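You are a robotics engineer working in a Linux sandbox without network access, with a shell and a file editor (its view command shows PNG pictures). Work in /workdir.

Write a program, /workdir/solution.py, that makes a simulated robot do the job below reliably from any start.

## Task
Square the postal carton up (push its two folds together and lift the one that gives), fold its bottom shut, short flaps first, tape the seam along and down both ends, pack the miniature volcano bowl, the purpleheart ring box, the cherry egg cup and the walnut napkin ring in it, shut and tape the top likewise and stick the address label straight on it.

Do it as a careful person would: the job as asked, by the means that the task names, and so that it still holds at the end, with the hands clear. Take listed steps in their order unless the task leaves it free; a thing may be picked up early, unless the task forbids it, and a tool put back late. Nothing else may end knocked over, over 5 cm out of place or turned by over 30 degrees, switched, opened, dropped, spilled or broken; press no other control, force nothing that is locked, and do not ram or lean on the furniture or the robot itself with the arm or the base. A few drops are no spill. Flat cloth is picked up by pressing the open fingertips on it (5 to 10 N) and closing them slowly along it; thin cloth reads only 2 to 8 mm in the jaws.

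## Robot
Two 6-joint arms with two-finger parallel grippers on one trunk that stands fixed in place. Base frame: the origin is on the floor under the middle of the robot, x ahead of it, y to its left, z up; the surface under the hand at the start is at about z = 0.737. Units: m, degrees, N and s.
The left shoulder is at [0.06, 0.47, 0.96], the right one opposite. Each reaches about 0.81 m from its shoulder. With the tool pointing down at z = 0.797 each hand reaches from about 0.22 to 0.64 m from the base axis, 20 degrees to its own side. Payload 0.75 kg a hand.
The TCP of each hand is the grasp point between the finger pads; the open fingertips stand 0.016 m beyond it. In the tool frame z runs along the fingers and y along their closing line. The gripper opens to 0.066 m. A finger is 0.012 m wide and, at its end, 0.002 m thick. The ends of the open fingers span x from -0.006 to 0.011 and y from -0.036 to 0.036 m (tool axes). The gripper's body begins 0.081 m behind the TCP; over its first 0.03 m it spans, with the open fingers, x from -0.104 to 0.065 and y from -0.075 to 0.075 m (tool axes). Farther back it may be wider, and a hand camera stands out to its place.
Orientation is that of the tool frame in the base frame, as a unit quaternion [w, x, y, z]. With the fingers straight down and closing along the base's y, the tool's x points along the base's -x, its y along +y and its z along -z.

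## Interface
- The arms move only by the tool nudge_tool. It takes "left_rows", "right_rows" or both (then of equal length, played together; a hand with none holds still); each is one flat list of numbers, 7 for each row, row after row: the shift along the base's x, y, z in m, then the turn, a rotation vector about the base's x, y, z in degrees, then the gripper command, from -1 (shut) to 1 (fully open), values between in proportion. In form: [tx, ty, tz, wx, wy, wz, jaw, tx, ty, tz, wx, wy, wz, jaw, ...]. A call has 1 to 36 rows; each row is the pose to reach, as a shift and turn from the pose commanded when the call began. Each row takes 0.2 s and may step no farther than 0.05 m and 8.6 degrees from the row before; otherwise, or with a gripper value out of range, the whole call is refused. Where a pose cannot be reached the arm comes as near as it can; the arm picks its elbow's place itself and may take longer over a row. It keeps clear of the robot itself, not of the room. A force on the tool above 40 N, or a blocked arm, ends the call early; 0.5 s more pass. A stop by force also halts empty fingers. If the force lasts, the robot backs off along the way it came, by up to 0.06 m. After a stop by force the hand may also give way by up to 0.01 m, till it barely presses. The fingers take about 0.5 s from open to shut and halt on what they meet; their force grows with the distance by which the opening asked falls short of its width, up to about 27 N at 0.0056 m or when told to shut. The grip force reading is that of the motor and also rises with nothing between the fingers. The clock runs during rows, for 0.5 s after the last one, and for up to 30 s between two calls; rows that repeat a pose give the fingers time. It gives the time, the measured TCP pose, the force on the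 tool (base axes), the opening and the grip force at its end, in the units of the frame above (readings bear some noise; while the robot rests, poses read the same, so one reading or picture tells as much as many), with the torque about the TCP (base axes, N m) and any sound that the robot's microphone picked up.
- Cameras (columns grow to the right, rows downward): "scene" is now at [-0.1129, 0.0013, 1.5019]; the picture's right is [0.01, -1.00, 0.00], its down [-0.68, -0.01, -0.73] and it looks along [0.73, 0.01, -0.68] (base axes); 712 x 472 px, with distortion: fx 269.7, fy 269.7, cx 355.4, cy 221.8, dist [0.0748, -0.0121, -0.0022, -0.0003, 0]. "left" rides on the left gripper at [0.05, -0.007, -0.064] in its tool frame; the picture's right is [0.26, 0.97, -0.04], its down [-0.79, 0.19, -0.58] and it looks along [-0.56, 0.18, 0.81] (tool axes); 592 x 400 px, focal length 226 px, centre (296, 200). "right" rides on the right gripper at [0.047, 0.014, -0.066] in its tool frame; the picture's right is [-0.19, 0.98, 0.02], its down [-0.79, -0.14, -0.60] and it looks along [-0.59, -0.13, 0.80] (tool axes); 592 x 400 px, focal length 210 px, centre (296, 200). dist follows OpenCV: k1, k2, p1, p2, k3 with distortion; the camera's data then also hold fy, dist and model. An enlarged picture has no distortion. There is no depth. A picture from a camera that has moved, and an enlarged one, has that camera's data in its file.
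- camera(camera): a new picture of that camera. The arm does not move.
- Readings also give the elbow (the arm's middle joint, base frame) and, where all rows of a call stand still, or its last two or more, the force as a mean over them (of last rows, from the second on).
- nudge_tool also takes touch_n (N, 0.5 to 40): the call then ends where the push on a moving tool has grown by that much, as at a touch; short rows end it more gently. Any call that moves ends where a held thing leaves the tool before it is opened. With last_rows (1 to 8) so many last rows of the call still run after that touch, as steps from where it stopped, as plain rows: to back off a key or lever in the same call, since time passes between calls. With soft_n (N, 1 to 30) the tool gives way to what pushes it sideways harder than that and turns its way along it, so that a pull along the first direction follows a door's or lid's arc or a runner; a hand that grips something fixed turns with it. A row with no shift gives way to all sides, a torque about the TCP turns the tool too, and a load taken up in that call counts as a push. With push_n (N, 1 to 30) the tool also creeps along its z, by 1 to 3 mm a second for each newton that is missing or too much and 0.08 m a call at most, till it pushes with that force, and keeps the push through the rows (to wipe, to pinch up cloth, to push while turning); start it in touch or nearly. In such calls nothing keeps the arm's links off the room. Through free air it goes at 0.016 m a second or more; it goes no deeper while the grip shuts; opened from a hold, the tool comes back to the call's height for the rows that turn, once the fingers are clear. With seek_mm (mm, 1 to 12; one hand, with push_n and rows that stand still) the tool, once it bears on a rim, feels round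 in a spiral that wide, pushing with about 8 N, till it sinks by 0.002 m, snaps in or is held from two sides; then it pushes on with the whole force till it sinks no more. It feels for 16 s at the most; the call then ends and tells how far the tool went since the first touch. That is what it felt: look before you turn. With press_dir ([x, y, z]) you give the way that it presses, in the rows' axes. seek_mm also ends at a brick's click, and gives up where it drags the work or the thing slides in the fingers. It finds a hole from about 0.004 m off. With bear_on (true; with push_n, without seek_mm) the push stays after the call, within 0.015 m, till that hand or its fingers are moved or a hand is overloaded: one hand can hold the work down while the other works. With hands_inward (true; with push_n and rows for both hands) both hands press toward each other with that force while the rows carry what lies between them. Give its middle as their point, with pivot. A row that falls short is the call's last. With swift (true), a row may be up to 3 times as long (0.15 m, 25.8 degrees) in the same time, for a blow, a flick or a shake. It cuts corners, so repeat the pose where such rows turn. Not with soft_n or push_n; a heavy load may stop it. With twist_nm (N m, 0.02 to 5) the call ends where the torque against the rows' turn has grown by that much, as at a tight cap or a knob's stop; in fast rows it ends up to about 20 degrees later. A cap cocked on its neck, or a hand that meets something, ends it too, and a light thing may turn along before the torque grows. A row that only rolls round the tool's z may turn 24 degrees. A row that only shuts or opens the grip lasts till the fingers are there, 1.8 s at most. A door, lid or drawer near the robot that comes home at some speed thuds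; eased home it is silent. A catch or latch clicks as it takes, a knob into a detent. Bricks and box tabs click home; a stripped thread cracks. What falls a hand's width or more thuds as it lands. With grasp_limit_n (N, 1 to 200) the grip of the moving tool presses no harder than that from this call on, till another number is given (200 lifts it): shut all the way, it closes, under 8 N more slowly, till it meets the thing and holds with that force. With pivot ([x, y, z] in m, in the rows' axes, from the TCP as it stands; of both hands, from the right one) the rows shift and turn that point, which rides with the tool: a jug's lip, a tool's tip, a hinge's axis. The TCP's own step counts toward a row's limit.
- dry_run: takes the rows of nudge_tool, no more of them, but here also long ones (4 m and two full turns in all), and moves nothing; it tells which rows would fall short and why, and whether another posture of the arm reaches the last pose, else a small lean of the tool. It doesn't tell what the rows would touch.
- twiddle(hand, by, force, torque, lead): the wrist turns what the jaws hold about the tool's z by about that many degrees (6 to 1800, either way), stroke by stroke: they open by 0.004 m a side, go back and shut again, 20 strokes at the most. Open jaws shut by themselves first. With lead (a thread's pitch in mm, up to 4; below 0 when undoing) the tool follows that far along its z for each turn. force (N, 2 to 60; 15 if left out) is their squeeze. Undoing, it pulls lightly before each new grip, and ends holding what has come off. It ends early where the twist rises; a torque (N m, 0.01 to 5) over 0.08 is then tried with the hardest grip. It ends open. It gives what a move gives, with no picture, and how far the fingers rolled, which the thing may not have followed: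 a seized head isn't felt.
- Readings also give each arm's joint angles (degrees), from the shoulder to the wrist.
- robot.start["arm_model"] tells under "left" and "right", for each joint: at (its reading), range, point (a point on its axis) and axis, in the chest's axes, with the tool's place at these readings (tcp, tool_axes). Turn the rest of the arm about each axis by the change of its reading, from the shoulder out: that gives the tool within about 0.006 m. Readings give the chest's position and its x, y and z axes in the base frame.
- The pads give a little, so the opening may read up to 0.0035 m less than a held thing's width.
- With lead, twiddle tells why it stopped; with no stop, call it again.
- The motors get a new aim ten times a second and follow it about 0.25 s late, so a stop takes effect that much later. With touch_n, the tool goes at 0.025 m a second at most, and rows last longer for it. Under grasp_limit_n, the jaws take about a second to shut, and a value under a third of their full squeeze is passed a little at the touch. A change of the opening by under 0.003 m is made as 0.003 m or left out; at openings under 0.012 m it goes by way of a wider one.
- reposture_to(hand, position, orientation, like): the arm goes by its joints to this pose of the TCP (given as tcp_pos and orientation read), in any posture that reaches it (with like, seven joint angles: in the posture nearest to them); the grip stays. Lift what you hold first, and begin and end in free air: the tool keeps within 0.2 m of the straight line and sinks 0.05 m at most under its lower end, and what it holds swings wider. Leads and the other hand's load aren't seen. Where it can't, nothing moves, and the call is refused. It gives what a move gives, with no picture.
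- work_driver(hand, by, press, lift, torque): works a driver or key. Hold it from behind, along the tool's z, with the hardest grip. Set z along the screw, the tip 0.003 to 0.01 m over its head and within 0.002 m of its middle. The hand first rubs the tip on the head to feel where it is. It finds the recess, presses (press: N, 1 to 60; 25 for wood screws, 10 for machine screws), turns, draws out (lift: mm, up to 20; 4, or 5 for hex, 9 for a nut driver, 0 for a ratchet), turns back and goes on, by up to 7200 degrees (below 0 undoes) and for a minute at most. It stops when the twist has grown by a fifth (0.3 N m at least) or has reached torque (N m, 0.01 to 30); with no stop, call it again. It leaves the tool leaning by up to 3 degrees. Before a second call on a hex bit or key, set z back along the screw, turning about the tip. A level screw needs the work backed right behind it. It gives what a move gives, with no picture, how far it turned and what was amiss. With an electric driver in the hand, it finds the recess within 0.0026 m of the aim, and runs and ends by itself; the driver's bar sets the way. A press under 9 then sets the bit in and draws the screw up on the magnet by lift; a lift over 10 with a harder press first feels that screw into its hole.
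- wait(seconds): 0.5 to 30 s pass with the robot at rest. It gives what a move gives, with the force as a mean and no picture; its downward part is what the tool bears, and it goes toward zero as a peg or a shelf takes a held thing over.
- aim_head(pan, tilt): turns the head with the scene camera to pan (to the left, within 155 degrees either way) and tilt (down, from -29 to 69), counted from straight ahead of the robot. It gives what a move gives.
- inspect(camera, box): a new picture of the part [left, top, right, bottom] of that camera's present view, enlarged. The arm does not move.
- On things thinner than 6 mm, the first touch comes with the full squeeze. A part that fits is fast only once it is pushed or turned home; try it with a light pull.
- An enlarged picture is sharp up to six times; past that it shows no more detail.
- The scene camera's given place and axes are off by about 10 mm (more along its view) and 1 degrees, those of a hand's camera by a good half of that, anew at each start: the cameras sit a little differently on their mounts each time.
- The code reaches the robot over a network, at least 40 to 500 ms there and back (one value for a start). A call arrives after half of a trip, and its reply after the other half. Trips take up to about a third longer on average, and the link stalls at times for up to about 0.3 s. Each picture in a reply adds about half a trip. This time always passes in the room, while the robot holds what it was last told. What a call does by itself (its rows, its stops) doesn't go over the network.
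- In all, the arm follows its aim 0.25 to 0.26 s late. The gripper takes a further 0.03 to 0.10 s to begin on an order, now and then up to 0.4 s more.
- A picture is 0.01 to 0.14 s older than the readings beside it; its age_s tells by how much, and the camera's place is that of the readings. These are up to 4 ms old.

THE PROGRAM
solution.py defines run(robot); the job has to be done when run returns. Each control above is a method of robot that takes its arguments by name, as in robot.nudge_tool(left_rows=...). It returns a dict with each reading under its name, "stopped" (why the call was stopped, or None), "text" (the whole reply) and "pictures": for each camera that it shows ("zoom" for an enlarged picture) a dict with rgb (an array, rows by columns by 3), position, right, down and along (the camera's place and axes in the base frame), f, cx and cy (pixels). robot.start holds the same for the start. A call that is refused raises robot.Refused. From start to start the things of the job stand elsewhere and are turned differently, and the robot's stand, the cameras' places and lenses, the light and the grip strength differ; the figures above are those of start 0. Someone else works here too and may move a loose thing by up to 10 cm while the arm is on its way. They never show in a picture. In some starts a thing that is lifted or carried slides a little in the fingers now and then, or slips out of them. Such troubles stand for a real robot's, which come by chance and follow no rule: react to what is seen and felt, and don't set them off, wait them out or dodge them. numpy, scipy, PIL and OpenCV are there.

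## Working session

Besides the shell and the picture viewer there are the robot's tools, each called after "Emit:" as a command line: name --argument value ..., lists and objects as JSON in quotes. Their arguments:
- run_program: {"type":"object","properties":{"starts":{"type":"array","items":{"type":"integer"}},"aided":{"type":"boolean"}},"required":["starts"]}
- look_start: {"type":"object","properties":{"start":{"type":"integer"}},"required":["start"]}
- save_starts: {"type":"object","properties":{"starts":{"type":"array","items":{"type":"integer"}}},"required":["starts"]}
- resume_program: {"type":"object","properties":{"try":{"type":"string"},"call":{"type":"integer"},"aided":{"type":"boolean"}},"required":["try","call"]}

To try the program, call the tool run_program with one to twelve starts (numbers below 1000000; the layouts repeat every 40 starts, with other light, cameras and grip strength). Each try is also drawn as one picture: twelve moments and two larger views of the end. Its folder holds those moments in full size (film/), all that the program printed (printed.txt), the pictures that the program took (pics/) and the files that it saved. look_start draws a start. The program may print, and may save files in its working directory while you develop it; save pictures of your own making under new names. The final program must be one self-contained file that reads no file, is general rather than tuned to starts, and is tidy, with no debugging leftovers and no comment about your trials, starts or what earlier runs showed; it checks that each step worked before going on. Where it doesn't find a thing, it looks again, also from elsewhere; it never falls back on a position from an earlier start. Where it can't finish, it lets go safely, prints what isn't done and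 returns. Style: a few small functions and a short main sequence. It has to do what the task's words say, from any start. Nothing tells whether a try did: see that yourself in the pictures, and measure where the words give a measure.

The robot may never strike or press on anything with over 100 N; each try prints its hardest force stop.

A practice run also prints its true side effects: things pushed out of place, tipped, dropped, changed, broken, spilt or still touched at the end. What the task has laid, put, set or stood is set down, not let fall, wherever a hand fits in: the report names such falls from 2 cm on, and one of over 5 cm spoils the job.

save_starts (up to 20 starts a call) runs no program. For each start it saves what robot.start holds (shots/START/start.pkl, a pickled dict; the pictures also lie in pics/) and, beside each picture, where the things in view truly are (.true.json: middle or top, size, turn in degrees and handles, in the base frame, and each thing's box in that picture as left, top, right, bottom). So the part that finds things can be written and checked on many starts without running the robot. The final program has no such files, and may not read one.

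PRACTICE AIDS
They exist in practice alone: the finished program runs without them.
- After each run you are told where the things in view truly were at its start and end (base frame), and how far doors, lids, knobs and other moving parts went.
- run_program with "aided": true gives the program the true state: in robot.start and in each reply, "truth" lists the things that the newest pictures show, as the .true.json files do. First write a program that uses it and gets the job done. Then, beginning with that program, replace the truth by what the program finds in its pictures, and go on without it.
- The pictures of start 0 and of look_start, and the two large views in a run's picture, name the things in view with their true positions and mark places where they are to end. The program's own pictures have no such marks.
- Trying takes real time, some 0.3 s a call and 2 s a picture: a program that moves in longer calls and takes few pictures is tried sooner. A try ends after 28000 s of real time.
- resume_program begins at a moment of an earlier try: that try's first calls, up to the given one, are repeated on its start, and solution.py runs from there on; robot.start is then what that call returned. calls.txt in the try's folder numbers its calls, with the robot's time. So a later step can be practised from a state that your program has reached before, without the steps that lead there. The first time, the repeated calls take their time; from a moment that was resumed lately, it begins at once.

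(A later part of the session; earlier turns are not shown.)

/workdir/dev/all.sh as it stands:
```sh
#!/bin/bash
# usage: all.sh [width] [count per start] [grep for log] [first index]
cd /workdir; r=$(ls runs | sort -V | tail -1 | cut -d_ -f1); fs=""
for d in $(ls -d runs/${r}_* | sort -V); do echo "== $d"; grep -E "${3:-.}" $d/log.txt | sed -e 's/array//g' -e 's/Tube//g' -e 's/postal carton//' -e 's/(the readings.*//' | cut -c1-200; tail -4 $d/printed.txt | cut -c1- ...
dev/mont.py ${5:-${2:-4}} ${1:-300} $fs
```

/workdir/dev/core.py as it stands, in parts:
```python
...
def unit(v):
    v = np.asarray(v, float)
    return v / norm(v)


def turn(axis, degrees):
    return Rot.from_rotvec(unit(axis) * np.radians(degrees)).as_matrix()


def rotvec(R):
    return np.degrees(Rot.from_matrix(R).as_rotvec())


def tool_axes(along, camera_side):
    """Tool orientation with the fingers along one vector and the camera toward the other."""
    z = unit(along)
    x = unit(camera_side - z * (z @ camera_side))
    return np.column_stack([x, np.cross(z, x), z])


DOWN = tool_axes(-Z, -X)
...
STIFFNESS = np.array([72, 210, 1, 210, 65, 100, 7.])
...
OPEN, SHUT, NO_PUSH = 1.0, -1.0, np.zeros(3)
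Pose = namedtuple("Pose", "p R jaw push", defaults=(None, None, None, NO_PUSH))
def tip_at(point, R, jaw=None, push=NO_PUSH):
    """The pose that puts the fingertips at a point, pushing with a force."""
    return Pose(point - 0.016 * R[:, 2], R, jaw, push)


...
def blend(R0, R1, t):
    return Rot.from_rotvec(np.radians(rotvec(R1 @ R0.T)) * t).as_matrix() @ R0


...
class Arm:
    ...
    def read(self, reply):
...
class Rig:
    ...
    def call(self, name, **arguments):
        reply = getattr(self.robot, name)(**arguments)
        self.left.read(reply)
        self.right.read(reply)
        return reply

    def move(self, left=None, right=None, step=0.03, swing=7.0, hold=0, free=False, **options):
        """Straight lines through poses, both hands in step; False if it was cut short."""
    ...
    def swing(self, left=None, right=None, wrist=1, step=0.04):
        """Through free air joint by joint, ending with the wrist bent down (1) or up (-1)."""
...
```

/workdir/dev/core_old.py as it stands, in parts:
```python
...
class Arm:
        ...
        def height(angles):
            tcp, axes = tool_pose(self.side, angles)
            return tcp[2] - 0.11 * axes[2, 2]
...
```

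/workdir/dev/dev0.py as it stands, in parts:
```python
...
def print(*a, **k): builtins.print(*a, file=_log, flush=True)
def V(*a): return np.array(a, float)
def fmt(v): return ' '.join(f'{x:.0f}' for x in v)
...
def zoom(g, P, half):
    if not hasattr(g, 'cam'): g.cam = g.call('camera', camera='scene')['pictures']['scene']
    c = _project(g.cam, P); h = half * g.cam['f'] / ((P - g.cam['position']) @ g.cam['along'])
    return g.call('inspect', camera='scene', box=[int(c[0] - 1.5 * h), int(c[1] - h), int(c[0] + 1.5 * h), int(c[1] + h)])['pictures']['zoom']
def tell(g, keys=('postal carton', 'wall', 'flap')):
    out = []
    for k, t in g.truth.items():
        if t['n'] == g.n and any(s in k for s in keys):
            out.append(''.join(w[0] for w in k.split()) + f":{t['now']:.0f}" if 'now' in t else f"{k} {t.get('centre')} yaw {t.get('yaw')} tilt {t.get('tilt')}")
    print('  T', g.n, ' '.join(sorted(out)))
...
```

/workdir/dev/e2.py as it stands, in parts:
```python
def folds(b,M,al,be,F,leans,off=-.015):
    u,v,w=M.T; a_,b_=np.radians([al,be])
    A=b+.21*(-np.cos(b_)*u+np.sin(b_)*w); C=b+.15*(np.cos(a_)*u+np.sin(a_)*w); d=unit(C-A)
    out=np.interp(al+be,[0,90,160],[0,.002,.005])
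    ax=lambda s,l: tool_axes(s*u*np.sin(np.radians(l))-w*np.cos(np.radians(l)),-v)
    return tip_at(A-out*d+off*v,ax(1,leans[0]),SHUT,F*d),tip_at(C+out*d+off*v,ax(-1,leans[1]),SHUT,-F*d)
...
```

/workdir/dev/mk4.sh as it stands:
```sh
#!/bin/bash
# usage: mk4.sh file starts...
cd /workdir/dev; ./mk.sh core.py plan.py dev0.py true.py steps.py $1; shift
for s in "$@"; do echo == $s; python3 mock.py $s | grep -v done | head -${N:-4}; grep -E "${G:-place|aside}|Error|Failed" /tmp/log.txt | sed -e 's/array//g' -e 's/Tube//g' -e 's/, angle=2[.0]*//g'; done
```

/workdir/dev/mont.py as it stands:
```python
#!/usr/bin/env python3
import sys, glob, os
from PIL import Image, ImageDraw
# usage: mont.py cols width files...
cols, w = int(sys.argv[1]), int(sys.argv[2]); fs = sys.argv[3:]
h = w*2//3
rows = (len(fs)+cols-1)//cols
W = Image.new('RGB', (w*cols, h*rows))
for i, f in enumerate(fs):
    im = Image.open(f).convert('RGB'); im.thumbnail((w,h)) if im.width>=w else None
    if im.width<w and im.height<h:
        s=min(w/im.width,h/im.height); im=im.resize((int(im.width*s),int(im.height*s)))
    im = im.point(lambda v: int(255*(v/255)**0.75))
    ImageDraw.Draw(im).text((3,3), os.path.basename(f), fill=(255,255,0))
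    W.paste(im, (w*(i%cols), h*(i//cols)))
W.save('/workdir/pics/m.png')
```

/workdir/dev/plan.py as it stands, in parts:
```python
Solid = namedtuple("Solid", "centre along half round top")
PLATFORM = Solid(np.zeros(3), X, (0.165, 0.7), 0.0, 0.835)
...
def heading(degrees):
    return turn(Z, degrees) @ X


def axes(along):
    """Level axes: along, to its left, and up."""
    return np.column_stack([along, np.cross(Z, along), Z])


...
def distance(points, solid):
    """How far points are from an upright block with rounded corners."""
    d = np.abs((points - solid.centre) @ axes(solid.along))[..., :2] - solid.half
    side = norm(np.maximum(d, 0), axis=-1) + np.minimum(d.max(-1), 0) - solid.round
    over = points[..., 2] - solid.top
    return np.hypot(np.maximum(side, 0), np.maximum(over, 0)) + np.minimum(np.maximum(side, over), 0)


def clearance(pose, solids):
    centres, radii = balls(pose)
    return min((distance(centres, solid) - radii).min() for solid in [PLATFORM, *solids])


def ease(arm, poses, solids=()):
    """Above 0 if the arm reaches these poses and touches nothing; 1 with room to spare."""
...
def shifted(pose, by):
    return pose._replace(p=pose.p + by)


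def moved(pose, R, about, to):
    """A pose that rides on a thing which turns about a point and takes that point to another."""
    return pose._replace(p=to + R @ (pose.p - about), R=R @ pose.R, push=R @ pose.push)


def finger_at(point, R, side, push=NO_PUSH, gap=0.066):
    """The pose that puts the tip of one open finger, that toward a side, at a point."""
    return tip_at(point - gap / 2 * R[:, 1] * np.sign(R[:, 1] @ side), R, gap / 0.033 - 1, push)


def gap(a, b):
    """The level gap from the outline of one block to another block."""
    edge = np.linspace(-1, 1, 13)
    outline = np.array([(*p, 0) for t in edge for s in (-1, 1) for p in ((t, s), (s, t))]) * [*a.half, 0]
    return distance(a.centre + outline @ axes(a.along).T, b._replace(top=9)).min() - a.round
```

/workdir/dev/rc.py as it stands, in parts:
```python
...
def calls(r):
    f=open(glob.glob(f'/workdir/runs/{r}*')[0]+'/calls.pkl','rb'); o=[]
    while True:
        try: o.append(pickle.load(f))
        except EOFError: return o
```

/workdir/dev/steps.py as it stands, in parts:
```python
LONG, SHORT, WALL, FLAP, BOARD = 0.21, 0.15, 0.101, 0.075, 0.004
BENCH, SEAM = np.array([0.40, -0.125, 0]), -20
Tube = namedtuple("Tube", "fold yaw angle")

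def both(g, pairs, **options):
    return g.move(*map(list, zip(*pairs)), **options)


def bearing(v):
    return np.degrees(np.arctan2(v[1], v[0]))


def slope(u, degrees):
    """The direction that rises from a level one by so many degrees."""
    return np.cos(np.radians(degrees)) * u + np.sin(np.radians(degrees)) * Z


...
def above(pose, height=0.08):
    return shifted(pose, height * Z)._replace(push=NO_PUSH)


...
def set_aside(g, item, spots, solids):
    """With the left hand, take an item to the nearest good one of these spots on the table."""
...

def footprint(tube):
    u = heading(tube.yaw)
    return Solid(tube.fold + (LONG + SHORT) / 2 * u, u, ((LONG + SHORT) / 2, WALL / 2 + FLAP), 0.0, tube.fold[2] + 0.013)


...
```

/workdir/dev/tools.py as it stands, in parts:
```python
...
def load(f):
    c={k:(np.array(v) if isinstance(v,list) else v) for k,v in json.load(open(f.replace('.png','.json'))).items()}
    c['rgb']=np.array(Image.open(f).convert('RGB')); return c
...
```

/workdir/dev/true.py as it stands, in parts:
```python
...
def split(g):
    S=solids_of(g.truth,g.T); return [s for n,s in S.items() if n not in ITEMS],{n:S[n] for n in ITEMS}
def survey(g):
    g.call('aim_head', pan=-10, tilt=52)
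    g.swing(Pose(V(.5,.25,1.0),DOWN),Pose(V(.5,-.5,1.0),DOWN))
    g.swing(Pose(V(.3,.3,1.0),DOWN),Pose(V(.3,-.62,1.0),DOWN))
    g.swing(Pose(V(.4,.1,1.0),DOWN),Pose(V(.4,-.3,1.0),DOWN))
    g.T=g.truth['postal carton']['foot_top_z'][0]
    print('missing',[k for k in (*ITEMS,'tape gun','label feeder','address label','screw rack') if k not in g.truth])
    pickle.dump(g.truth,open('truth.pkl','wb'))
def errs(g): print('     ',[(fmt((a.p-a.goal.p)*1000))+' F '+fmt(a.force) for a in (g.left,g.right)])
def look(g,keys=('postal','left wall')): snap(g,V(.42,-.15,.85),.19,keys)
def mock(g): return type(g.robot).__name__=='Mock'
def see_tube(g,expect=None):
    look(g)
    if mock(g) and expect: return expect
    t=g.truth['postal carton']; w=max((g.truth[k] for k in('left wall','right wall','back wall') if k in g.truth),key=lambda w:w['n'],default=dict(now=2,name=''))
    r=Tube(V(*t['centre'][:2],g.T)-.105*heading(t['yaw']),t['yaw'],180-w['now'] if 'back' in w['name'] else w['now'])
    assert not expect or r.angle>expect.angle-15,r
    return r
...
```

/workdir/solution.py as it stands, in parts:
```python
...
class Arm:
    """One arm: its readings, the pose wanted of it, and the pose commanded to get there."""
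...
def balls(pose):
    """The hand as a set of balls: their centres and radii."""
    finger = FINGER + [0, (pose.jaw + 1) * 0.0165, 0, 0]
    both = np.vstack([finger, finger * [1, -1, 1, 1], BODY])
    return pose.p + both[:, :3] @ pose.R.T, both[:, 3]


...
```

```bash
cd /workdir/dev; cp steps.py steps_old.py
python3 - <<'E'
s=open('steps.py').read()
s=s.replace('Tube = namedtuple("Tube", "fold yaw angle")','Carton = namedtuple("Carton", "centre axes angle")')
s=s[:s.index("def footprint(tube)")]+'''def lying(fold, yaw, angle=2):
    """The carton lying on its front wall, with its left fold at a point of the table."""
    u = heading(yaw)
    return Carton(fold + (LONG * u + SHORT * slope(u, angle)) / 2 + BOARD * Z, axes(u), angle)


def end_wall(carton):
    """From the front wall to the back wall along an end wall."""
    return carton.axes @ slope(X, carton.angle) * SHORT


def diagonal(carton):
    """From the left fold to the right one."""
    return LONG * carton.axes[:, 0] + end_wall(carton)


def footprint(flat):
    return Solid(flat.centre, flat.axes[:, 0], ((LONG + SHORT) / 2, WALL / 2 + FLAP), 0.0, flat.centre[2] + 0.007)


def slide_way(flat, to, count=6):
    """The flat carton on its way to another place; it shifts early and turns late."""
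    return [Carton(flat.centre + t * (2 - t) * (to.centre - flat.centre), blend(flat.axes, to.axes, t * t), flat.angle)
            for t in np.linspace(0, 1, count)]


def on_top(flat, left, force=0.0, up=0.0):
    """Fingertips on top of the flat carton, toward its two folds."""
    top, u = flat.centre + (0.007 + up) * Z, flat.axes[:, 0]
    return (tip_at(top - 0.14 * u, tool_axes(left, -Z), -0.4, -force * Z),
            tip_at(top + 0.06 * u, tool_axes(-Z, heading(-150)), -0.4, -force * Z))


def feel_down(g, arm):
    """Lower a hand bit by bit until it bears on something; gives how far it went."""
    before, start = arm.force[2], arm.goal.p[2]
    while arm.force[2] < max(before, 0) + 5 and arm.goal.p[2] > start - 0.02:
        g.move(**{arm.side: shifted(arm.goal, -0.0025 * Z)})
    return start - arm.goal.p[2]


def slide(g, flat, to):
    """Press on the flat carton with both hands and slide it to another place."""
    way = slide_way(flat, to, 9)
    left = max((slope(heading(yaw), -pitch) for pitch in (75, 60, 45) for yaw in (-100, -85, -30, -15)),
               key=lambda left: ease(g.left, [on_top(t, left)[0] for t in way]))
    g.swing(*on_top(flat, left, up=0.08))
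    both(g, [on_top(flat, left, up=0.02)], free=True)
    both(g, [on_top(t, left, 5, -0.003) for t in way], step=0.008)
    both(g, [on_top(to, left), on_top(to, left, up=0.08)])


def on_folds(carton, angle, force=0.0, out=0.0, up=(0, 0), tilt=11):
    """The corner of one left finger in the left fold, the flanks of the right fingers on the right fold.

    The finger stands on the table, so its tilt sets that corner to the crease's height."""
    u, v, _ = carton.axes.T
    left = carton.centre - diagonal(carton) / 2 - BOARD * Z
    right = left + LONG * u + SHORT * slope(u, angle)
    t = np.interp(angle, (15, 70), (0, 1))
    R = turn(Z, 55 * max(0, 1 - 1.7 * t)) @ turn(v, (tilt - 44) * t * t - tilt) @ turn(u, -32 * (1 - t * t)) @ tool_axes(-Z, -u)
    return (finger_at(left - (0.008 + out) * u + (0.002 + 0.003 * t + up[0]) * Z, R, v, force * (0.5 * u - 0.03 * Z)),
            tip_at(right + (0.008 + 0.002 * t + out) * u + (up[1] - 0.004 - 0.008 * t) * Z,
                   turn(v, 12 * t) @ tool_axes(-Z, u), 0.3, force * unit(left - right)))


def strength(point):
    """How hard the right arm can push sideways at a point before it counts as blocked."""
    return min(32, 0.058 * STIFFNESS[0] / norm(point[:2] - (0.06, -0.47)) ** 2)


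def open_up(g, carton, tilt):
    """Push the folds together and lift the right one, which gives, until the walls stand upright."""
    def go(*steps):
        return both(g, [on_folds(carton, max(angle, carton.angle), force, out, up, tilt) for angle, force, out in steps], step=0.008, swing=5)
    g.swing(*on_folds(carton, carton.angle, 0, 0.008, (0.08, 0.08), tilt))
    both(g, [on_folds(carton, carton.angle, 0, 0.008, (z, z), tilt) for z in (0.02, 0.008)], free=True)
    up = 0.008 - feel_down(g, g.left), 0
    if carton.angle < 4:
        feel_down(g, g.right)
        up = up[0], g.right.p[2] + 0.003 - on_folds(carton, carton.angle)[1].p[2]
    go((0, 0, 0.008), (0, 8, 0))
    span, most = norm(g.left.tip - g.right.tip), strength(g.right.tip)
    print('up', up, 'most', most, 'span', span)
    opened = go((6, 13, 0), (8, most, 0), (10, most, 0), (16, 20, 0), (24, 13, 0), (40, 7, 0))
    print('span', norm(g.left.tip - g.right.tip)); tell(g, ('left wall',))
    if opened and (carton.angle > 10 or norm(g.left.tip - g.right.tip) < span + 0.01) and go((55, 5, 0), (70, 4, 0), (80, 4, 0), (91, 4, 0)):
        g.call("wait", seconds=8); errs(g); look(g)
        go((75, 3, 0), (60, 1, 0), (50, 0, 0.02))
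    else:
        go((20, 6, 0), (0, 4, 0), (0, 0, 0.005))
    g.move(above(g.left.goal, 0.15), above(g.right.goal))


def squaring_place(g, flat, fixed, items):
    """The place for squaring that the hands reach well and that asks for the least moving about."""
    def score(to):
        hands = [on_folds(to, 2, out=0.008), on_folds(to, 45), on_folds(to, 90)]
        room = min(ease(arm, poses, fixed) for arm, poses in zip((g.left, g.right), zip(*hands)))
        if room < 0:
            return room - 9
        gaps = [min(gap(footprint(t), solid) for solid in [PLATFORM, *fixed]) for t in slide_way(flat, to)]
        return (min(room, 0.6) + 50 * min(0, min(gaps) - min(gaps[0], 0.015)) + strength(hands[0][1].p) / 20
                - 0.15 * sum(hinders(item, flat, to) for item in items) - 0.1 * (to is not flat)
                - norm(to.centre - flat.centre) - norm(to.axes - flat.axes) / 5)
    return max([flat] + [Carton(np.array([x, y, flat.centre[2]]), axes(heading(yaw)), flat.angle)
                         for x in np.arange(0.36, 0.45, 0.02) for y in np.arange(-0.26, -0.05, 0.02)
                         for yaw in (bearing(flat.axes[:, 0]), -90, -75, -60)], key=score)


def hinders(item, flat, to):
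    """Whether an item stands in the way of sliding the carton to a place and squaring it there."""
    return (min(clearance(on_folds(to, angle, out=0.015)[0], [item]) for angle in (2, 45, 90)) < 0.008
            or to is not flat and min(gap(item, footprint(t)) for t in slide_way(flat, to)[1:]) < 0.008)


def bench_place(table, fixed):
    """Where the carton stands for folding, taping and packing."""
    places = [Solid(BENCH + [x, y, table], heading(SEAM), (LONG / 2 + BOARD, SHORT / 2 + BOARD), 0.0, table + WALL + FLAP)
              for x in (0, -0.01, -0.02) for y in np.arange(-0.04, 0.05, 0.01)]
    return max(places, key=lambda place: 2 * min(0.035, *(gap(place, solid) for solid in fixed)) - norm((place.centre - BENCH)[:2]))


def on_end(foot, yaw, angle=90):
    """The carton standing on its top flaps."""
    return Carton(foot + (FLAP + WALL / 2) * Z, axes(heading(yaw)) @ turn(X, -90), angle)


def stand(g, carton, to):
    """Take the open carton by a long bottom flap and stand it at another place."""
    u, v, w = carton.axes.T
    point = carton.centre + (end_wall(carton) + BOARD * w) / 2 - (WALL / 2 + 0.035) * v
    grip = tip_at(point, tool_axes(v, u), SHUT)
    first = tip_at(point - 0.004 * Z, tool_axes(v - 0.35 * Z, u), OPEN)
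    near = shifted(first, -0.06 * v)
    last = moved(grip, to.axes @ carton.axes.T, carton.centre, to.centre)
    g.swing(right=above(near, 0.05))
    g.move(right=near, free=True)
    g.move(right=[first, first._replace(jaw=SHUT)], step=0.015, hold=1)
    errs(g); look(g)
    high = grip.p + (last.p[2] + 0.06 - grip.p[2]) * Z
    g.move(right=[above(g.right.goal, 0.05), Pose(high, tool_axes(-Z, u)), above(last, 0.06), above(last, 0.015)], step=0.02, free=True)
    errs(g); look(g)
    g.move(right=[last, last._replace(jaw=0)], step=0.008, hold=2)
    g.move(right=above(g.right.goal))


def astride(carton, angle, force=0.0, out=0.0):
    """The fingers of each hand astride one of the two folds of the standing carton."""
    way, span = unit(diagonal(carton)), norm(diagonal(carton._replace(angle=angle)))
    half = span / 2 + out + (BOARD - 0.02 * np.cos(np.radians(angle / 2))) / np.sin(np.radians(angle / 2)) + 0.003
    return [tip_at(carton.centre - s * half * way, tool_axes(slope(s * way, -28), Z), 0.2, s * force * way) for s in (1, -1)]


def overbend(g, carton, angle):
    """Push the folds together so far that the walls spring back to square."""
    clear = astride(carton, carton.angle, out=0.05)
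    g.swing(*(above(pose, 0.17) for pose in clear))
    both(g, [clear], free=True)
    way = np.linspace(carton.angle, angle, 6)
    both(g, [astride(carton, a, 3) for a in way], step=0.008)
    g.call("wait", seconds=12); errs(g); look(g)
    both(g, [astride(carton, 90), astride(carton, 90, out=0.05)], step=0.008)
    g.move(above(g.left.goal, 0.17), above(g.right.goal, 0.17))


def on_flap(hinge, inward, angle, radius, force):
    """A point on the outside of a flap that is folded in by an angle, and the push that folds it on."""
    along, push = slope(inward, 90 - angle), slope(inward, -angle)
    return hinge + radius * along - BOARD * push, force * push


def on_short_flaps(rim, seam, angle, radius, force=0.0, gap=0.066):
    """One finger of each hand on a short flap; the other comes down outside the end wall."""
    poses = []
    for s in (1, -1):
        side = s * np.cross(Z, seam)
        point, push = on_flap(rim - s * LONG / 2 * seam - 0.012 * side, s * seam, angle, radius, force)
        poses.append(finger_at(point, tool_axes(slope(-side, -66), side), s * seam, push, gap))
    return poses


def fold_short_flaps(g, rim, seam):
    """Fold both short flaps in so far that they spring back to level."""
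    def go(*steps, **options):
        both(g, [on_short_flaps(rim, seam, *step) for step in steps], **options)
    g.swing(*on_short_flaps(rim, seam, -15, 0.12))
    go((-25, 0.06), free=True)
    go((0, 0.055, 1), (20, 0.052, 4), (45, 0.05, 4), (70, 0.048, 4), (95, 0.046, 4), step=0.007); errs(g); look(g, ('flap', 'postal'))
    go((125, 0.044, 4, 0.055), (140, 0.043, 2, 0.04), (153, 0.042, 0, 0.026), step=0.007, hold=2)
    g.call("wait", seconds=10); errs(g); look(g, ('flap', 'postal')); print(g.left.gap, g.right.gap)
    go((125, 0.044, 0), (90, 0.046), (25, 0.11), step=0.015)


def on_long_flaps(rim, seam, angle, radius, force=0.0):
    """The shut fingers of each hand on a long flap, leaning away from each other along the seam."""
    poses = []
    for s, lean in ((1, 0.3), (-1, 0)):
        inward = -s * np.cross(Z, seam)
        point, push = on_flap(rim - SHORT / 2 * inward + BOARD * Z, inward, angle, radius, force)
        poses.append(tip_at(point, tool_axes(0.8 * inward - Z, -X), SHUT, push))
    return poses
'''
open('steps.py','w').write(s)
t=open('true.py').read()
t=t[:t.index('def see_tube')]+'''def see(g,expect=None):
    look(g)
    if mock(g) and expect: return expect
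    t=g.truth['postal carton']; w=max((g.truth[k] for k in('left wall','right wall','back wall') if k in g.truth),key=lambda w:w['n'],default=dict(now=2,name=''))
    a=180-w['now'] if 'back' in w['name'] else w['now']; M=axes(heading(t['yaw']))
    if expect and abs(expect.axes[2,1])>.5: M=M@turn(X,90*expect.axes[2,1])
    r=Carton(V(*t['centre'])+M[:,2]*BOARD/2,M,a); r=r._replace(centre=r.centre+end_wall(r)/2)
    if expect: print('   off',fmt((r.centre-expect.centre)*1000),fmt(rotvec(r.axes@expect.axes.T)),r.angle)
    return r
def park(g): g.swing(Pose(V(.3,.3,1.05),DOWN),Pose(V(.36,-.36,1.08),DOWN))
'''+t[t.index('def run'):]
open('true.py','w').write(t)
E
cat > e4.py <<'E'
def stage_a(g):
    g.verbose=False; survey(g); fixed,items=split(g); c=see(g)
    to=squaring_place(g,c,fixed,items.values()); g.bench=bench=bench_place(g.T,fixed); print('place',to.centre,fmt((to.centre-c.centre)*1000),fmt([bearing(c.axes[:,0]),bearing(to.axes[:,0])]),bench.centre)
    bad=lambda i: hinders(i,c,to) or gap(i,bench)<.03
    for n,item in items.items():
        if bad(item):
            others=fixed+[s for k,s in items.items() if k!=n]
            spots=[p for p in (V(x,y,g.T) for x in np.arange(.3,.51,.02) for y in np.arange(0,.31,.02)) if min(distance(p,s._replace(top=9)) for s in others+[footprint(c)])>.045 and not bad(item._replace(centre=p,round=.035))]
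            set_aside(g,item,spots,others+[footprint(c)]); g.swing(Pose(V(.3,.3,1.0),DOWN),Pose(V(.4,-.3,.95),DOWN)); zoom(g,V(.4,.12,.75),.12); items[n]=split(g)[1][n]
    if to is not c: slide(g,c,to); c=see(g,to)
    foot=V(*c.centre[:2],g.T)
    for tilt in (11,7,15,10):
        open_up(g,c,tilt); c=see(g,lying(c.centre-diagonal(c)/2-BOARD*Z,bearing(c.axes[:,0]),52))
        if c.angle>40: break
    assert c.angle>40
    park(g); to=on_end(foot,bearing(c.axes[:,0])-22,c.angle); stand(g,c,to); c=see(g,to)
    overbend(g,c,145); c=see(g,on_end(foot,bearing(c.axes[:,0])-14,90)); park(g)
    to=on_end(bench.centre,SEAM-180,c.angle); stand(g,c,to); g.c=c=see(g,to)
def main(g):
    stage_a(g); c=g.c
    fold_short_flaps(g,c.centre+(WALL/2-.003)*Z,-c.axes[:,0]); look(g,('flap','postal','left wall'))
E
N=8 G="place" ./mk4.sh e4.py 7 14 23 4 | cut -c1-200
```

```text
== 7
  !! limit 76 left -99 sing 68 61 51 0 26 18 86 -48
place [ 0.36   -0.26    0.7416] -132 -64 0 -75 -90 [ 0.4   -0.125  0.735]
== 14
  !! limit 76 left -99 sing 68 61 54 0 18 18 91 -46
place [ 0.36   -0.26    0.7406] -70 -105 0 -85 -90 [ 0.4   -0.125  0.734]
== 23
  !! limit 76 left -99 sing 70 61 54 0 19 18 91 -47
place [ 0.38   -0.24    0.7526] -81 -79 0 -92 -92 [ 0.4   -0.125  0.746]
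== 4
  !! limit 79 left -99 sing 69 61 52 0 23 18 88 -47
place [ 0.3639 -0.2319  0.7466] 0 0 0 -87 -87 [ 0.4   -0.125  0.741]
```

```bash
cd /workdir/dev; python3 - <<'E'
s=open('steps.py').read()
s=s.replace('''    return [tip_at(carton.centre - s * half * way,''','''    slack = (norm(diagonal(carton)) - span) / 2
    centre = carton.centre + np.clip((BENCH - carton.centre) @ way - 0.03, -abs(slack), abs(slack)) * way
    return [tip_at(centre - s * half * way,''')
open('steps.py','w').write(s)
E
N=8 G="place" ./mk4.sh e4.py 7 14 4 26| cut -c1-200
```

```text
== 7
  !! limit 76 left -99 sing 68 61 51 0 26 18 86 -48
place [ 0.36   -0.26    0.7416] -132 -64 0 -75 -90 [ 0.4   -0.125  0.735]
== 14
  !! limit 76 left -99 sing 68 61 54 0 18 18 91 -46
place [ 0.36   -0.26    0.7406] -70 -105 0 -85 -90 [ 0.4   -0.125  0.734]
== 4
  !! limit 79 left -99 sing 69 61 52 0 23 18 88 -47
place [ 0.3639 -0.2319  0.7466] 0 0 0 -87 -87 [ 0.4   -0.125  0.741]
== 26
  !! limit 88 left -99 sing 69 61 52 0 23 18 88 -47
place [ 0.36   -0.26    0.7476] -3 14 0 -97 -90 [ 0.4   -0.125  0.741]
```

Emit:
run_program --starts '[7,14,4]' --aided true

```text
start 7: the program ran to its end; ended at 163 s after 96 calls; force stops 0; side effects: none; picture: runs/056_start7/film.png
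truly, at the start (base frame, m): postal carton middle [0.473, -0.124, 0.737], turned -75.0 degrees; miniature volcano bowl middle [0.461, 0.034, 0.746], turned -83.0 degrees; postal carton inside top [0.43, -0.135, 0.814], turned -75.0 degrees; purpleheart ring box middle [0.295, 0.096, 0.756], turned -143.0 degrees; cherry egg cup middle [0.355, 0.146, 0.755], turned -115.0 degrees; walnut napkin ring middle [0.392, 0.043, 0.751], turned 124.0 degrees; address label middle [0.576, 0.11, 0.81], turned -76.0 degrees; jaw screw middle [0.359, 0.239, 0.769], turned -163.0 degrees; postal carton front bottom flap middle [0.387, -0.146, 0.737], turned to 0.0 degrees (shut 90.0, open 0.0); postal carton back bottom flap middle [0.426, -0.291, 0.746], turned to 0.0 degrees (shut 90.0, open 0.0); postal carton left bottom flap middle [0.384, -0.116, 0.743], turned to 0.0 degrees (shut 90.0, open 0.0); jaw screw middle [0.403, 0.252, 0.769], turned -163.0 degrees; jaw screw middle [0.446, 0.266, 0.769], turned -163.0 degrees; postal carton back wall middle [0.512, -0.268, 0.746], turned to 178.0 degrees (shut 90.0, open 0.0); postal carton left wall middle [0.466, -0.094, 0.743], turned to 2.0 degrees (shut 90.0, open 0.0); screw rack middle [0.446, 0.266, 0.754], turned -73.0 degrees
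truly, at the end (base frame, m): postal carton middle [0.353, -0.196, 0.737], turned -69.0 degrees; miniature volcano bowl middle [0.461, 0.034, 0.746], turned -83.0 degrees; postal carton inside top [0.311, -0.212, 0.814], turned -69.0 degrees; purpleheart ring box middle [0.295, 0.096, 0.756], turned -143.0 degrees; cherry egg cup middle [0.355, 0.146, 0.755], turned -115.0 degrees; walnut napkin ring middle [0.419, 0.1, 0.751], turned 123.0 degrees; address label middle [0.576, 0.11, 0.81], turned -76.0 degrees; postal carton right wall middle [0.417, -0.364, 0.739], turned to 2.0 degrees (shut 90.0, open 0.0); postal carton back wall middle [0.406, -0.336, 0.746], turned to 178.0 degrees (shut 90.0, open 0.0); postal carton right bottom flap middle [0.338, -0.394, 0.739], turned to 0.0 degrees (shut 90.0, open 0.0); red tape gun middle [0.561, -0.474, 0.764], turned 55.0 degrees; postal carton right top flap middle [0.496, -0.334, 0.739], turned to 0.0 degrees (shut 90.0, open 0.0); postal carton back bottom flap middle [0.323, -0.367, 0.746], turned to 0.2 degrees (shut 90.0, open 0.0); postal carton back top flap middle [0.489, -0.304, 0.746], turned to 0.2 degrees (shut 90.0, open 0.0); postal carton left wall middle [0.342, -0.168, 0.743], turned to 2.0 degrees (shut 90.0, open 0.0); postal carton left top flap middle [0.421, -0.137, 0.743], turned to 0.1 degrees (shut 90.0, open 0.0)
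truly, parts that move: postal carton front bottom flap turns from 90 (shut) to 0 (open) degrees: 0 at the start, 0 to 0.2 on the way, 0.1 at the end; postal carton back bottom flap turns from 90 (shut) to 0 (open) degrees: 0 at the start, 0 to 0.2 on the way, 0.2 at the end; postal carton left bottom flap turns from 90 (shut) to 0 (open) degrees: 0 at the start, 0 to 0.1 on the way, 0.1 at the end; postal carton back wall turns from 90 (shut) to 0 (open) degrees: 178 at the start, 174.4 to 178 on the way, 178 at the end; postal carton left wall turns from 90 (shut) to 0 (open) degrees: 2 at the start, 2 to 5.5 on the way, 2 at the end; postal carton right bottom flap turns from 90 (shut) to 0 (open) degrees: -0 at the start, -0 to -0 on the way, 0 at the end; postal carton left top flap turns from 90 (shut) to 0 (open) degrees: 0 at the start, 0 to 0.1 on the way, 0.1 at the end; postal carton front top flap turns from 90 (shut) to 0 (open) degrees: 0 at the start, 0 to 0.1 on the way, 0.1 at the end

start 14: the program ran to its end; ended at 168 s after 78 calls; force stops 3, the hardest at 49 N; side effects: none; picture: runs/056_start14/film.png
truly, at the start (base frame, m): postal carton middle [0.423, -0.08, 0.736], turned -85.0 degrees; miniature volcano bowl middle [0.333, 0.197, 0.744], turned -9.0 degrees; postal carton inside top [0.378, -0.083, 0.813], turned -85.0 degrees; purpleheart ring box middle [0.289, 0.101, 0.754], turned 87.0 degrees; cherry egg cup middle [0.36, 0.09, 0.755], turned -6.0 degrees; walnut napkin ring middle [0.437, 0.192, 0.75], turned -70.0 degrees; address label middle [0.605, 0.156, 0.809], turned -87.0 degrees; red hex key middle [0.534, 0.286, 0.791], turned -107.0 degrees; jaw screw middle [0.394, 0.329, 0.768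], turned 163.0 degrees; jaw screw middle [0.438, 0.315, 0.768], turned 163.0 degrees; jaw screw middle [0.35, 0.343, 0.768], turned 163.0 degrees; jaw screw middle [0.482, 0.302, 0.768], turned 163.0 degrees; screw rack middle [0.438, 0.315, 0.753], turned -107.0 degrees; postal carton left bottom flap middle [0.336, -0.057, 0.742], turned to 0.0 degrees (shut 90.0, open 0.0); postal carton front bottom flap middle [0.334, -0.087, 0.736], turned to 0.0 degrees (shut 90.0, open 0.0); postal carton left wall middle [0.42, -0.05, 0.742], turned to 2.0 degrees (shut 90.0, open 0.0)
truly, at the end (base frame, m): postal carton middle [0.423, -0.073, 0.736], turned -94.0 degrees; miniature volcano bowl middle [0.333, 0.197, 0.744], turned -9.0 degrees; postal carton inside top [0.378, -0.07, 0.813], turned -94.0 degrees; purpleheart ring box middle [0.289, 0.101, 0.754], turned 87.0 degrees; cherry egg cup middle [0.506, 0.096, 0.755], turned -6.0 degrees; walnut napkin ring middle [0.465, 0.158, 0.75], turned -67.0 degrees; address label middle [0.605, 0.156, 0.809], turned -87.0 degrees; postal carton back bottom flap middle [0.325, -0.196, 0.816], turned to 0.0 degrees (shut 90.0, open 0.0); postal carton back wall middle [0.414, -0.202, 0.816], turned to 149.4 degrees (shut 90.0, open 0.0); postal carton right bottom flap middle [0.326, -0.238, 0.774], turned to -0.0 degrees (shut 90.0, open 0.0); jaw screw middle [0.35, 0.343, 0.768], turned 163.0 degrees; postal carton back top flap middle [0.502, -0.208, 0.816], turned to 0.2 degrees (shut 90.0, open 0.0); postal carton left bottom flap middle [0.341, -0.027, 0.777], turned to 1.1 degrees (shut 90.0, open 0.0); jaw screw middle [0.394, 0.329, 0.768], turned 163.0 degrees; postal carton left wall middle [0.425, -0.032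, 0.778], turned to 30.6 degrees (shut 90.0, open 0.0); jaw screw middle [0.438, 0.315, 0.768], turned 163.0 degrees
truly, parts that move: postal carton left bottom flap turns from 90 (shut) to 0 (open) degrees: 0 at the start, 0 to 10.3 on the way, 1.1 at the end; postal carton front bottom flap turns from 90 (shut) to 0 (open) degrees: 0 at the start, 0 to 0.6 on the way, 0.5 at the end; postal carton left wall turns from 90 (shut) to 0 (open) degrees: 2 at the start, 2 to 89.2 on the way, 30.6 at the end; postal carton back bottom flap turns from 90 (shut) to 0 (open) degrees: 0 at the start, 0 to 0 on the way, 0 at the end; postal carton back wall turns from 90 (shut) to 0 (open) degrees: 178 at the start, 90.8 to 178 on the way, 149.4 at the end; postal carton back top flap turns from 90 (shut) to 0 (open) degrees: 0 at the start, 0 to 0.2 on the way, 0.2 at the end; postal carton left top flap turns from 90 (shut) to 0 (open) degrees: 0 at the start, 0 to 0 on the way, 0 at the end; postal carton right bottom flap turns from 90 (shut) to 0 (open) degrees: -0 at the start, -0 to -0 on the way, -0 at the end

start 4: the program ran to its end; ended at 175 s after 75 calls; force stops 3, the hardest at 52 N; side effects: none; picture: runs/056_start4/film.png
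truly, at the start (base frame, m): postal carton middle [0.36, -0.157, 0.742], turned -87.0 degrees; miniature volcano bowl middle [0.427, 0.125, 0.752], turned -98.0 degrees; postal carton inside top [0.316, -0.159, 0.819], turned -87.0 degrees; purpleheart ring box middle [0.455, 0.048, 0.762], turned -19.0 degrees; cherry egg cup middle [0.503, 0.149, 0.759], turned 61.0 degrees; walnut napkin ring middle [0.312, -0.008, 0.757], turned 141.0 degrees; address label middle [0.61, 0.07, 0.816], turned -100.0 degrees; jaw screw middle [0.39, 0.246, 0.775], turned -177.0 degrees; jaw screw middle [0.436, 0.248, 0.775], turned -177.0 degrees; jaw screw middle [0.482, 0.251, 0.775], turned -177.0 degrees; screw rack middle [0.482, 0.251, 0.759], turned -87.0 degrees; jaw screw middle [0.528, 0.254, 0.775], turned -177.0 degrees; postal carton left bottom flap middle [0.274, -0.132, 0.749], turned to 0.0 degrees (shut 90.0, open 0.0); red hex key middle [0.581, 0.257, 0.798], turned -87.0 degrees; postal carton left wall middle [0.358, -0.127, 0.749], turned to 2.0 degrees (shut 90.0, open 0.0); postal carton front bottom flap middle [0.271, -0.162, 0.742], turned to 0.0 degrees (shut 90.0, open 0.0)
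truly, at the end (base frame, m): postal carton middle [0.335, -0.149, 0.742], turned -86.0 degrees; miniature volcano bowl middle [0.427, 0.125, 0.752], turned -98.0 degrees; postal carton inside top [0.291, -0.152, 0.819], turned -86.0 degrees; purpleheart ring box middle [0.455, 0.048, 0.762], turned -19.0 degrees; cherry egg cup middle [0.503, 0.149, 0.759], turned 61.0 degrees; walnut napkin ring middle [0.325, 0.146, 0.757], turned 143.0 degrees; address label middle [0.61, 0.07, 0.816], turned -100.0 degrees; postal carton back wall middle [0.345, -0.278, 0.821], turned to 150.1 degrees (shut 90.0, open 0.0); postal carton back bottom flap middle [0.257, -0.285, 0.821], turned to 0.0 degrees (shut 90.0, open 0.0); postal carton left wall middle [0.332, -0.108, 0.783], turned to 29.9 degrees (shut 90.0, open 0.0); postal carton back top flap middle [0.434, -0.271, 0.821], turned to -0.3 degrees (shut 90.0, open 0.0); postal carton left bottom flap middle [0.247, -0.114, 0.783], turned to 0.0 degrees (shut 90.0, open 0.0); postal carton left top flap middle [0.417, -0.101, 0.783], turned to 0.0 degrees (shut 90.0, open 0.0); jaw screw middle [0.39, 0.246, 0.775], turned -177.0 degrees; jaw screw middle [0.436, 0.248, 0.775], turned -177.0 degrees; postal carton front bottom flap middle [0.247, -0.155, 0.743], turned to 0.4 degrees (shut 90.0, open 0.0)
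truly, parts that move: postal carton left bottom flap turns from 90 (shut) to 0 (open) degrees: 0 at the start, 0 to 0 on the way, 0 at the end; postal carton left wall turns from 90 (shut) to 0 (open) degrees: 2 at the start, 2 to 90.4 on the way, 29.9 at the end; postal carton front bottom flap turns from 90 (shut) to 0 (open) degrees: 0 at the start, 0 to 0.5 on the way, 0.4 at the end; postal carton back top flap turns from 90 (shut) to 0 (open) degrees: 0 at the start, -0.3 to 0 on the way, -0.3 at the end; postal carton back wall turns from 90 (shut) to 0 (open) degrees: 178 at the start, 89.6 to 178 on the way, 150.1 at the end; postal carton back bottom flap turns from 90 (shut) to 0 (open) degrees: 0 at the start, 0 to 0 on the way, 0 at the end; postal carton left top flap turns from 90 (shut) to 0 (open) degrees: 0 at the start, 0 to 0 on the way, 0 at the end; postal carton front top flap turns from 90 (shut) to 0 (open) degrees: 0 at the start, 0 to 0 on the way, 0 at the end
```

```bash
cd /workdir; dev/all.sh 260 10 . 10 5 | grep -vE "missing|aside|place|Traceback|File" | cut -c1-150
```

```text
== runs/056_start4
  T 6  [0.36, -0.157, 0.742] yaw -87.0 tilt 0
up (np.float64(-0.00699999999999968), np.float64(0.0025650754946249243)) most 32 span 0.3423192258264776
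span 0.3415533237575137
  T 32 lw:39
      ['-0 -2 7 F -1 6 6', '-3 3 -2 F -4 -4 1']
  T 35 lw:90  [0.356, -0.152, 0.747] yaw -84.0 tilt 2
  T 38 lw:42  [0.359, -0.157, 0.742] yaw -85.0 tilt 0
   off 1 -9 -9 0 0 2 42.1
  ! 41 ["right hand out of reach, approached as far as the arm can: row 1 (row 1: the arm would meet the robot's body; short by 0.011 m and 0.0 degree
  ! 43 ["right hand out of reach, approached as far as the arm can: row 1 (row 1: the arm would meet the robot's body; short by 0.009 m and 0.0 degree
      ['-1 -1 1 F 2 -3 2', '0 -0 0 F -0 1 -4']
  T 45 lw:42  [0.359, -0.157, 0.742] yaw -85.0 tilt 0
      ['-1 -1 1 F 4 -3 1', '-1 -0 4 F 1 0 2']
  T 47 lw:42  [0.359, -0.157, 0.742] yaw -85.0 tilt 0
  T 50 lw:42  [0.359, -0.157, 0.742] yaw -85.0 tilt 0
   off 52 24 -125 0 0 22 42.1
  ! 53 ['stopped in row 6 (right hand): the force on the tool passed its limit at 52 N 
  ! 56 ['stopped in row 8 (right hand): the force on the tool passed its limit at 48 N 
      ['0 1 0 F -2 4 2', '0 0 0 F 2 -1 2']
  T 60 lw:42  [0.359, -0.157, 0.742] yaw -85.0 tilt 0
  ! 61 ['stopped in row 10 (right hand): the force on the tool passed its limit at 45 N 
  T 65 lw:42  [0.359, -0.157, 0.742] yaw -85.0 tilt 0
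   off 52 24 -125 0 0 14 42.1
      ['1 -1 2 F 4 -3 3', '-0 -0 -2 F 2 0 2']
  T 70 lw:30  [0.335, -0.149, 0.742] yaw -86.0 tilt 0
      ['1 -1 2 F 2 -2 1', '-1 0 0 F 1 -1 2']
  T 72 lw:30  [0.335, -0.149, 0.742] yaw -86.0 tilt 0
  T 75 lw:30  [0.335, -0.149, 0.742] yaw -86.0 tilt 0
   off -21 -86 -125 0 0 114 29.9
^^^^^^^^^^^^^^^^^^^^^^^^^^^^^^^^^^
== runs/056_start7
  T 6  [0.473, -0.124, 0.737] yaw -75.0 tilt 0
  T 23 lw:2  [0.395, -0.146, 0.737] yaw -86.0 tilt 0
   off 20 -1 0 0 0 4 2.0
up (np.float64(-0.00699999999999968), np.float64(0.0023650754946249464)) most 32 span 0.34825494177536637
  ! 37 ['stopped in row 11 (right hand): the arm was blocked (hand on something outside); the commanded pose is now the measured one']
span 0.346490724503315
  T 39 lw:2
  T 42 lw:2  [0.39, -0.157, 0.737] yaw -83.0 tilt 0
   off 1 -39 -56 0 0 3 2.0
up (np.float64(0.00050000000000016), np.float64(0.0021650754946248574)) most 31.44797495289565 span 0.3487809068728939
  ! 53 ['stopped in row 11 (right hand): the arm was blocked (hand on something outside); the commanded pose is now the measured one']
span 0.3446631960618113
  T 55 lw:2
  T 58 lw:2  [0.377, -0.168, 0.737] yaw -79.0 tilt 0
   off -4 -39 -56 0 0 4 2.0
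up (np.float64(-0.004499999999999733), np.float64(0.0020650754946248684)) most 30.714563239574417 span 0.3474988147179432
  ! 72 ['stopped in row 10 (right hand): the arm was blocked (hand on something outside); the commanded pose is now the measured one']
span 0.3447894695328165
  T 74 lw:2
  T 77 lw:2  [0.362, -0.182, 0.737] yaw -74.0 tilt 0
   off -3 -41 -56 0 0 5 2.0
up (np.float64(-0.004499999999999733), np.float64(0.0021650754946248574)) most 29.543922550570716 span 0.347706927539401
  ! 91 ['stopped in row 10 (right hand): the arm was blocked (hand on something outside); the commanded pose is now the measured one']
span 0.3458826248422738
  T 93 lw:2
  T 96 lw:2  [0.353, -0.196, 0.737] yaw -69.0 tilt 0
   off 5 -40 -56 0 0 5 2.0
    ~~~~^^^^^^^^^^^^
    stage_a(g); c=g.c
    ~~~~~~~^^^
    assert c.angle>40
           ^^^^^^^^^^
AssertionError
== runs/056_start14
  T 6 lw:2  [0.423, -0.08, 0.736] yaw -85.0 tilt 0
  T 21 lw:2  [0.426, -0.086, 0.736] yaw -90.0 tilt 0
   off 6 -1 0 0 0 0 2.0
up (np.float64(-0.00699999999999968), np.float64(0.0012650754946249565)) most 27.666199658424063 span 0.3425191507984364
span 0.3431457530137848
  T 35 lw:36
      ['4 0 8 F 2 3 3', '4 6 10 F -1 -4 11']
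  T 38 lw:89  [0.436, -0.081, 0.736] yaw -91.0 tilt 0
  T 41 lw:41  [0.437, -0.081, 0.736] yaw -92.0 tilt 0
   off 9 -5 -10 0 0 -2 41.0
  ! 44 ["right hand out of reach, approached as far as the arm can: row 1 (row 1: the arm would meet the robot's body; short by 0.018 m and 0.0 degree
  ! 46 ["right hand out of reach, approached as far as the arm can: row 2 (row 2: the arm would meet the robot's body; short by 0.014 m and 0.0 degree
      ['0 1 3 F 3 -3 2', '0 0 0 F 2 0 1']
  T 48 lw:41  [0.437, -0.081, 0.736] yaw -92.0 tilt 0
      ['0 1 3 F 4 -2 2', '-1 3 7 F 1 -0 2']
  T 50 lw:41  [0.437, -0.081, 0.736] yaw -92.0 tilt 0
  T 53 lw:41  [0.437, -0.081, 0.736] yaw -92.0 tilt 0
   off 60 22 -123 0 0 22 41.0
  ! 56 ['stopped in row 6 (right hand): the force on the tool passed its limit at 49 N 
  ! 59 ['stopped in row 9 (left hand): the force on the tool passed its limit at 41 N 
      ['-0 -0 -0 F 1 -1 -1', '-0 0 0 F -2 -1 1']
  T 63 lw:41  [0.437, -0.081, 0.736] yaw -92.0 tilt 0
  ! 64 ['stopped in row 11 (right hand): the force on the tool passed its limit at 49 N 
  T 68 lw:41  [0.437, -0.081, 0.736] yaw -92.0 tilt 0
   off 60 22 -123 0 0 14 41.0
      ['-1 -1 2 F 2 -3 2', '-1 0 -1 F -3 -2 2']
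  T 73 lw:31  [0.423, -0.073, 0.736] yaw -94.0 tilt 0
  !! limit 74 right -99 sing 75 50 12 0 90 -0 78 70
      ['-1 -1 2 F 3 -4 2', '1 1 2 F 1 1 2']
  T 75 lw:31  [0.423, -0.073, 0.736] yaw -94.0 tilt 0
  T 78 lw:31  [0.423, -0.073, 0.736] yaw -94.0 tilt 0
   off 59 -15 -123 0 0 106 30.6
^^^^^^^^^^^^^^^^^^^^^^^^^^^^^^^^^^
```

```bash
cd /workdir/dev; cat > /tmp/t.py <<'E'
import os,pickle,glob; os.chdir('/tmp'); exec(open('/workdir/solution.py').read())
for d in glob.glob('/workdir/runs/0*/calls.pkl'):
    f=open(d,'rb')
    while True:
        try: c=pickle.load(f)
        except Exception: break
        r=c[2]
        if "robot's body" in r.get('text',''):
            side='right' if 'right hand out of reach' in r['text'] else 'left'
            a=Arm(side,r); P=Pose(a.p,a.R,a.gap/.033-1); c_,rad=balls(P); k=np.argmin(distance(c_,PLATFORM)-rad)
            builtins.print(d[14:26],side,fmt([clearance(P,[])*1000]),'ball',k,fmt(c_[k]*1000),'tip',fmt(a.tip*1000),'z',a.R[:,2].round(2),'q',fmt(a.q))
E
python3 /tmp/t.py | sort | tail -12
```

```text
013_start18/ left 4 ball 20 178 -3 853 tip 273 -40 786 z [ 0.42 -0.16 -0.89] q 76 41 0 83 -32 44 -15
013_start18/ left 5 ball 20 179 -3 853 tip 273 -40 787 z [ 0.42 -0.16 -0.89] q 76 41 0 83 -32 44 -15
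056_start14/ right 2 ball 28 170 -185 855 tip 289 -190 878 z [ 0.95 -0.04 -0.32] q 85 21 0 134 -84 72 63
056_start14/ right 3 ball 28 179 -183 851 tip 298 -186 874 z [ 0.95 -0.03 -0.32] q 83 22 0 134 -86 71 64
056_start4/c right 3 ball 28 106 -289 856 tip 224 -279 879 z [ 0.94  0.08 -0.32] q 103 11 0 157 -78 73 78
056_start4/c right 3 ball 28 109 -288 856 tip 227 -277 878 z [ 0.94  0.09 -0.32] q 102 11 0 157 -80 73 78
```

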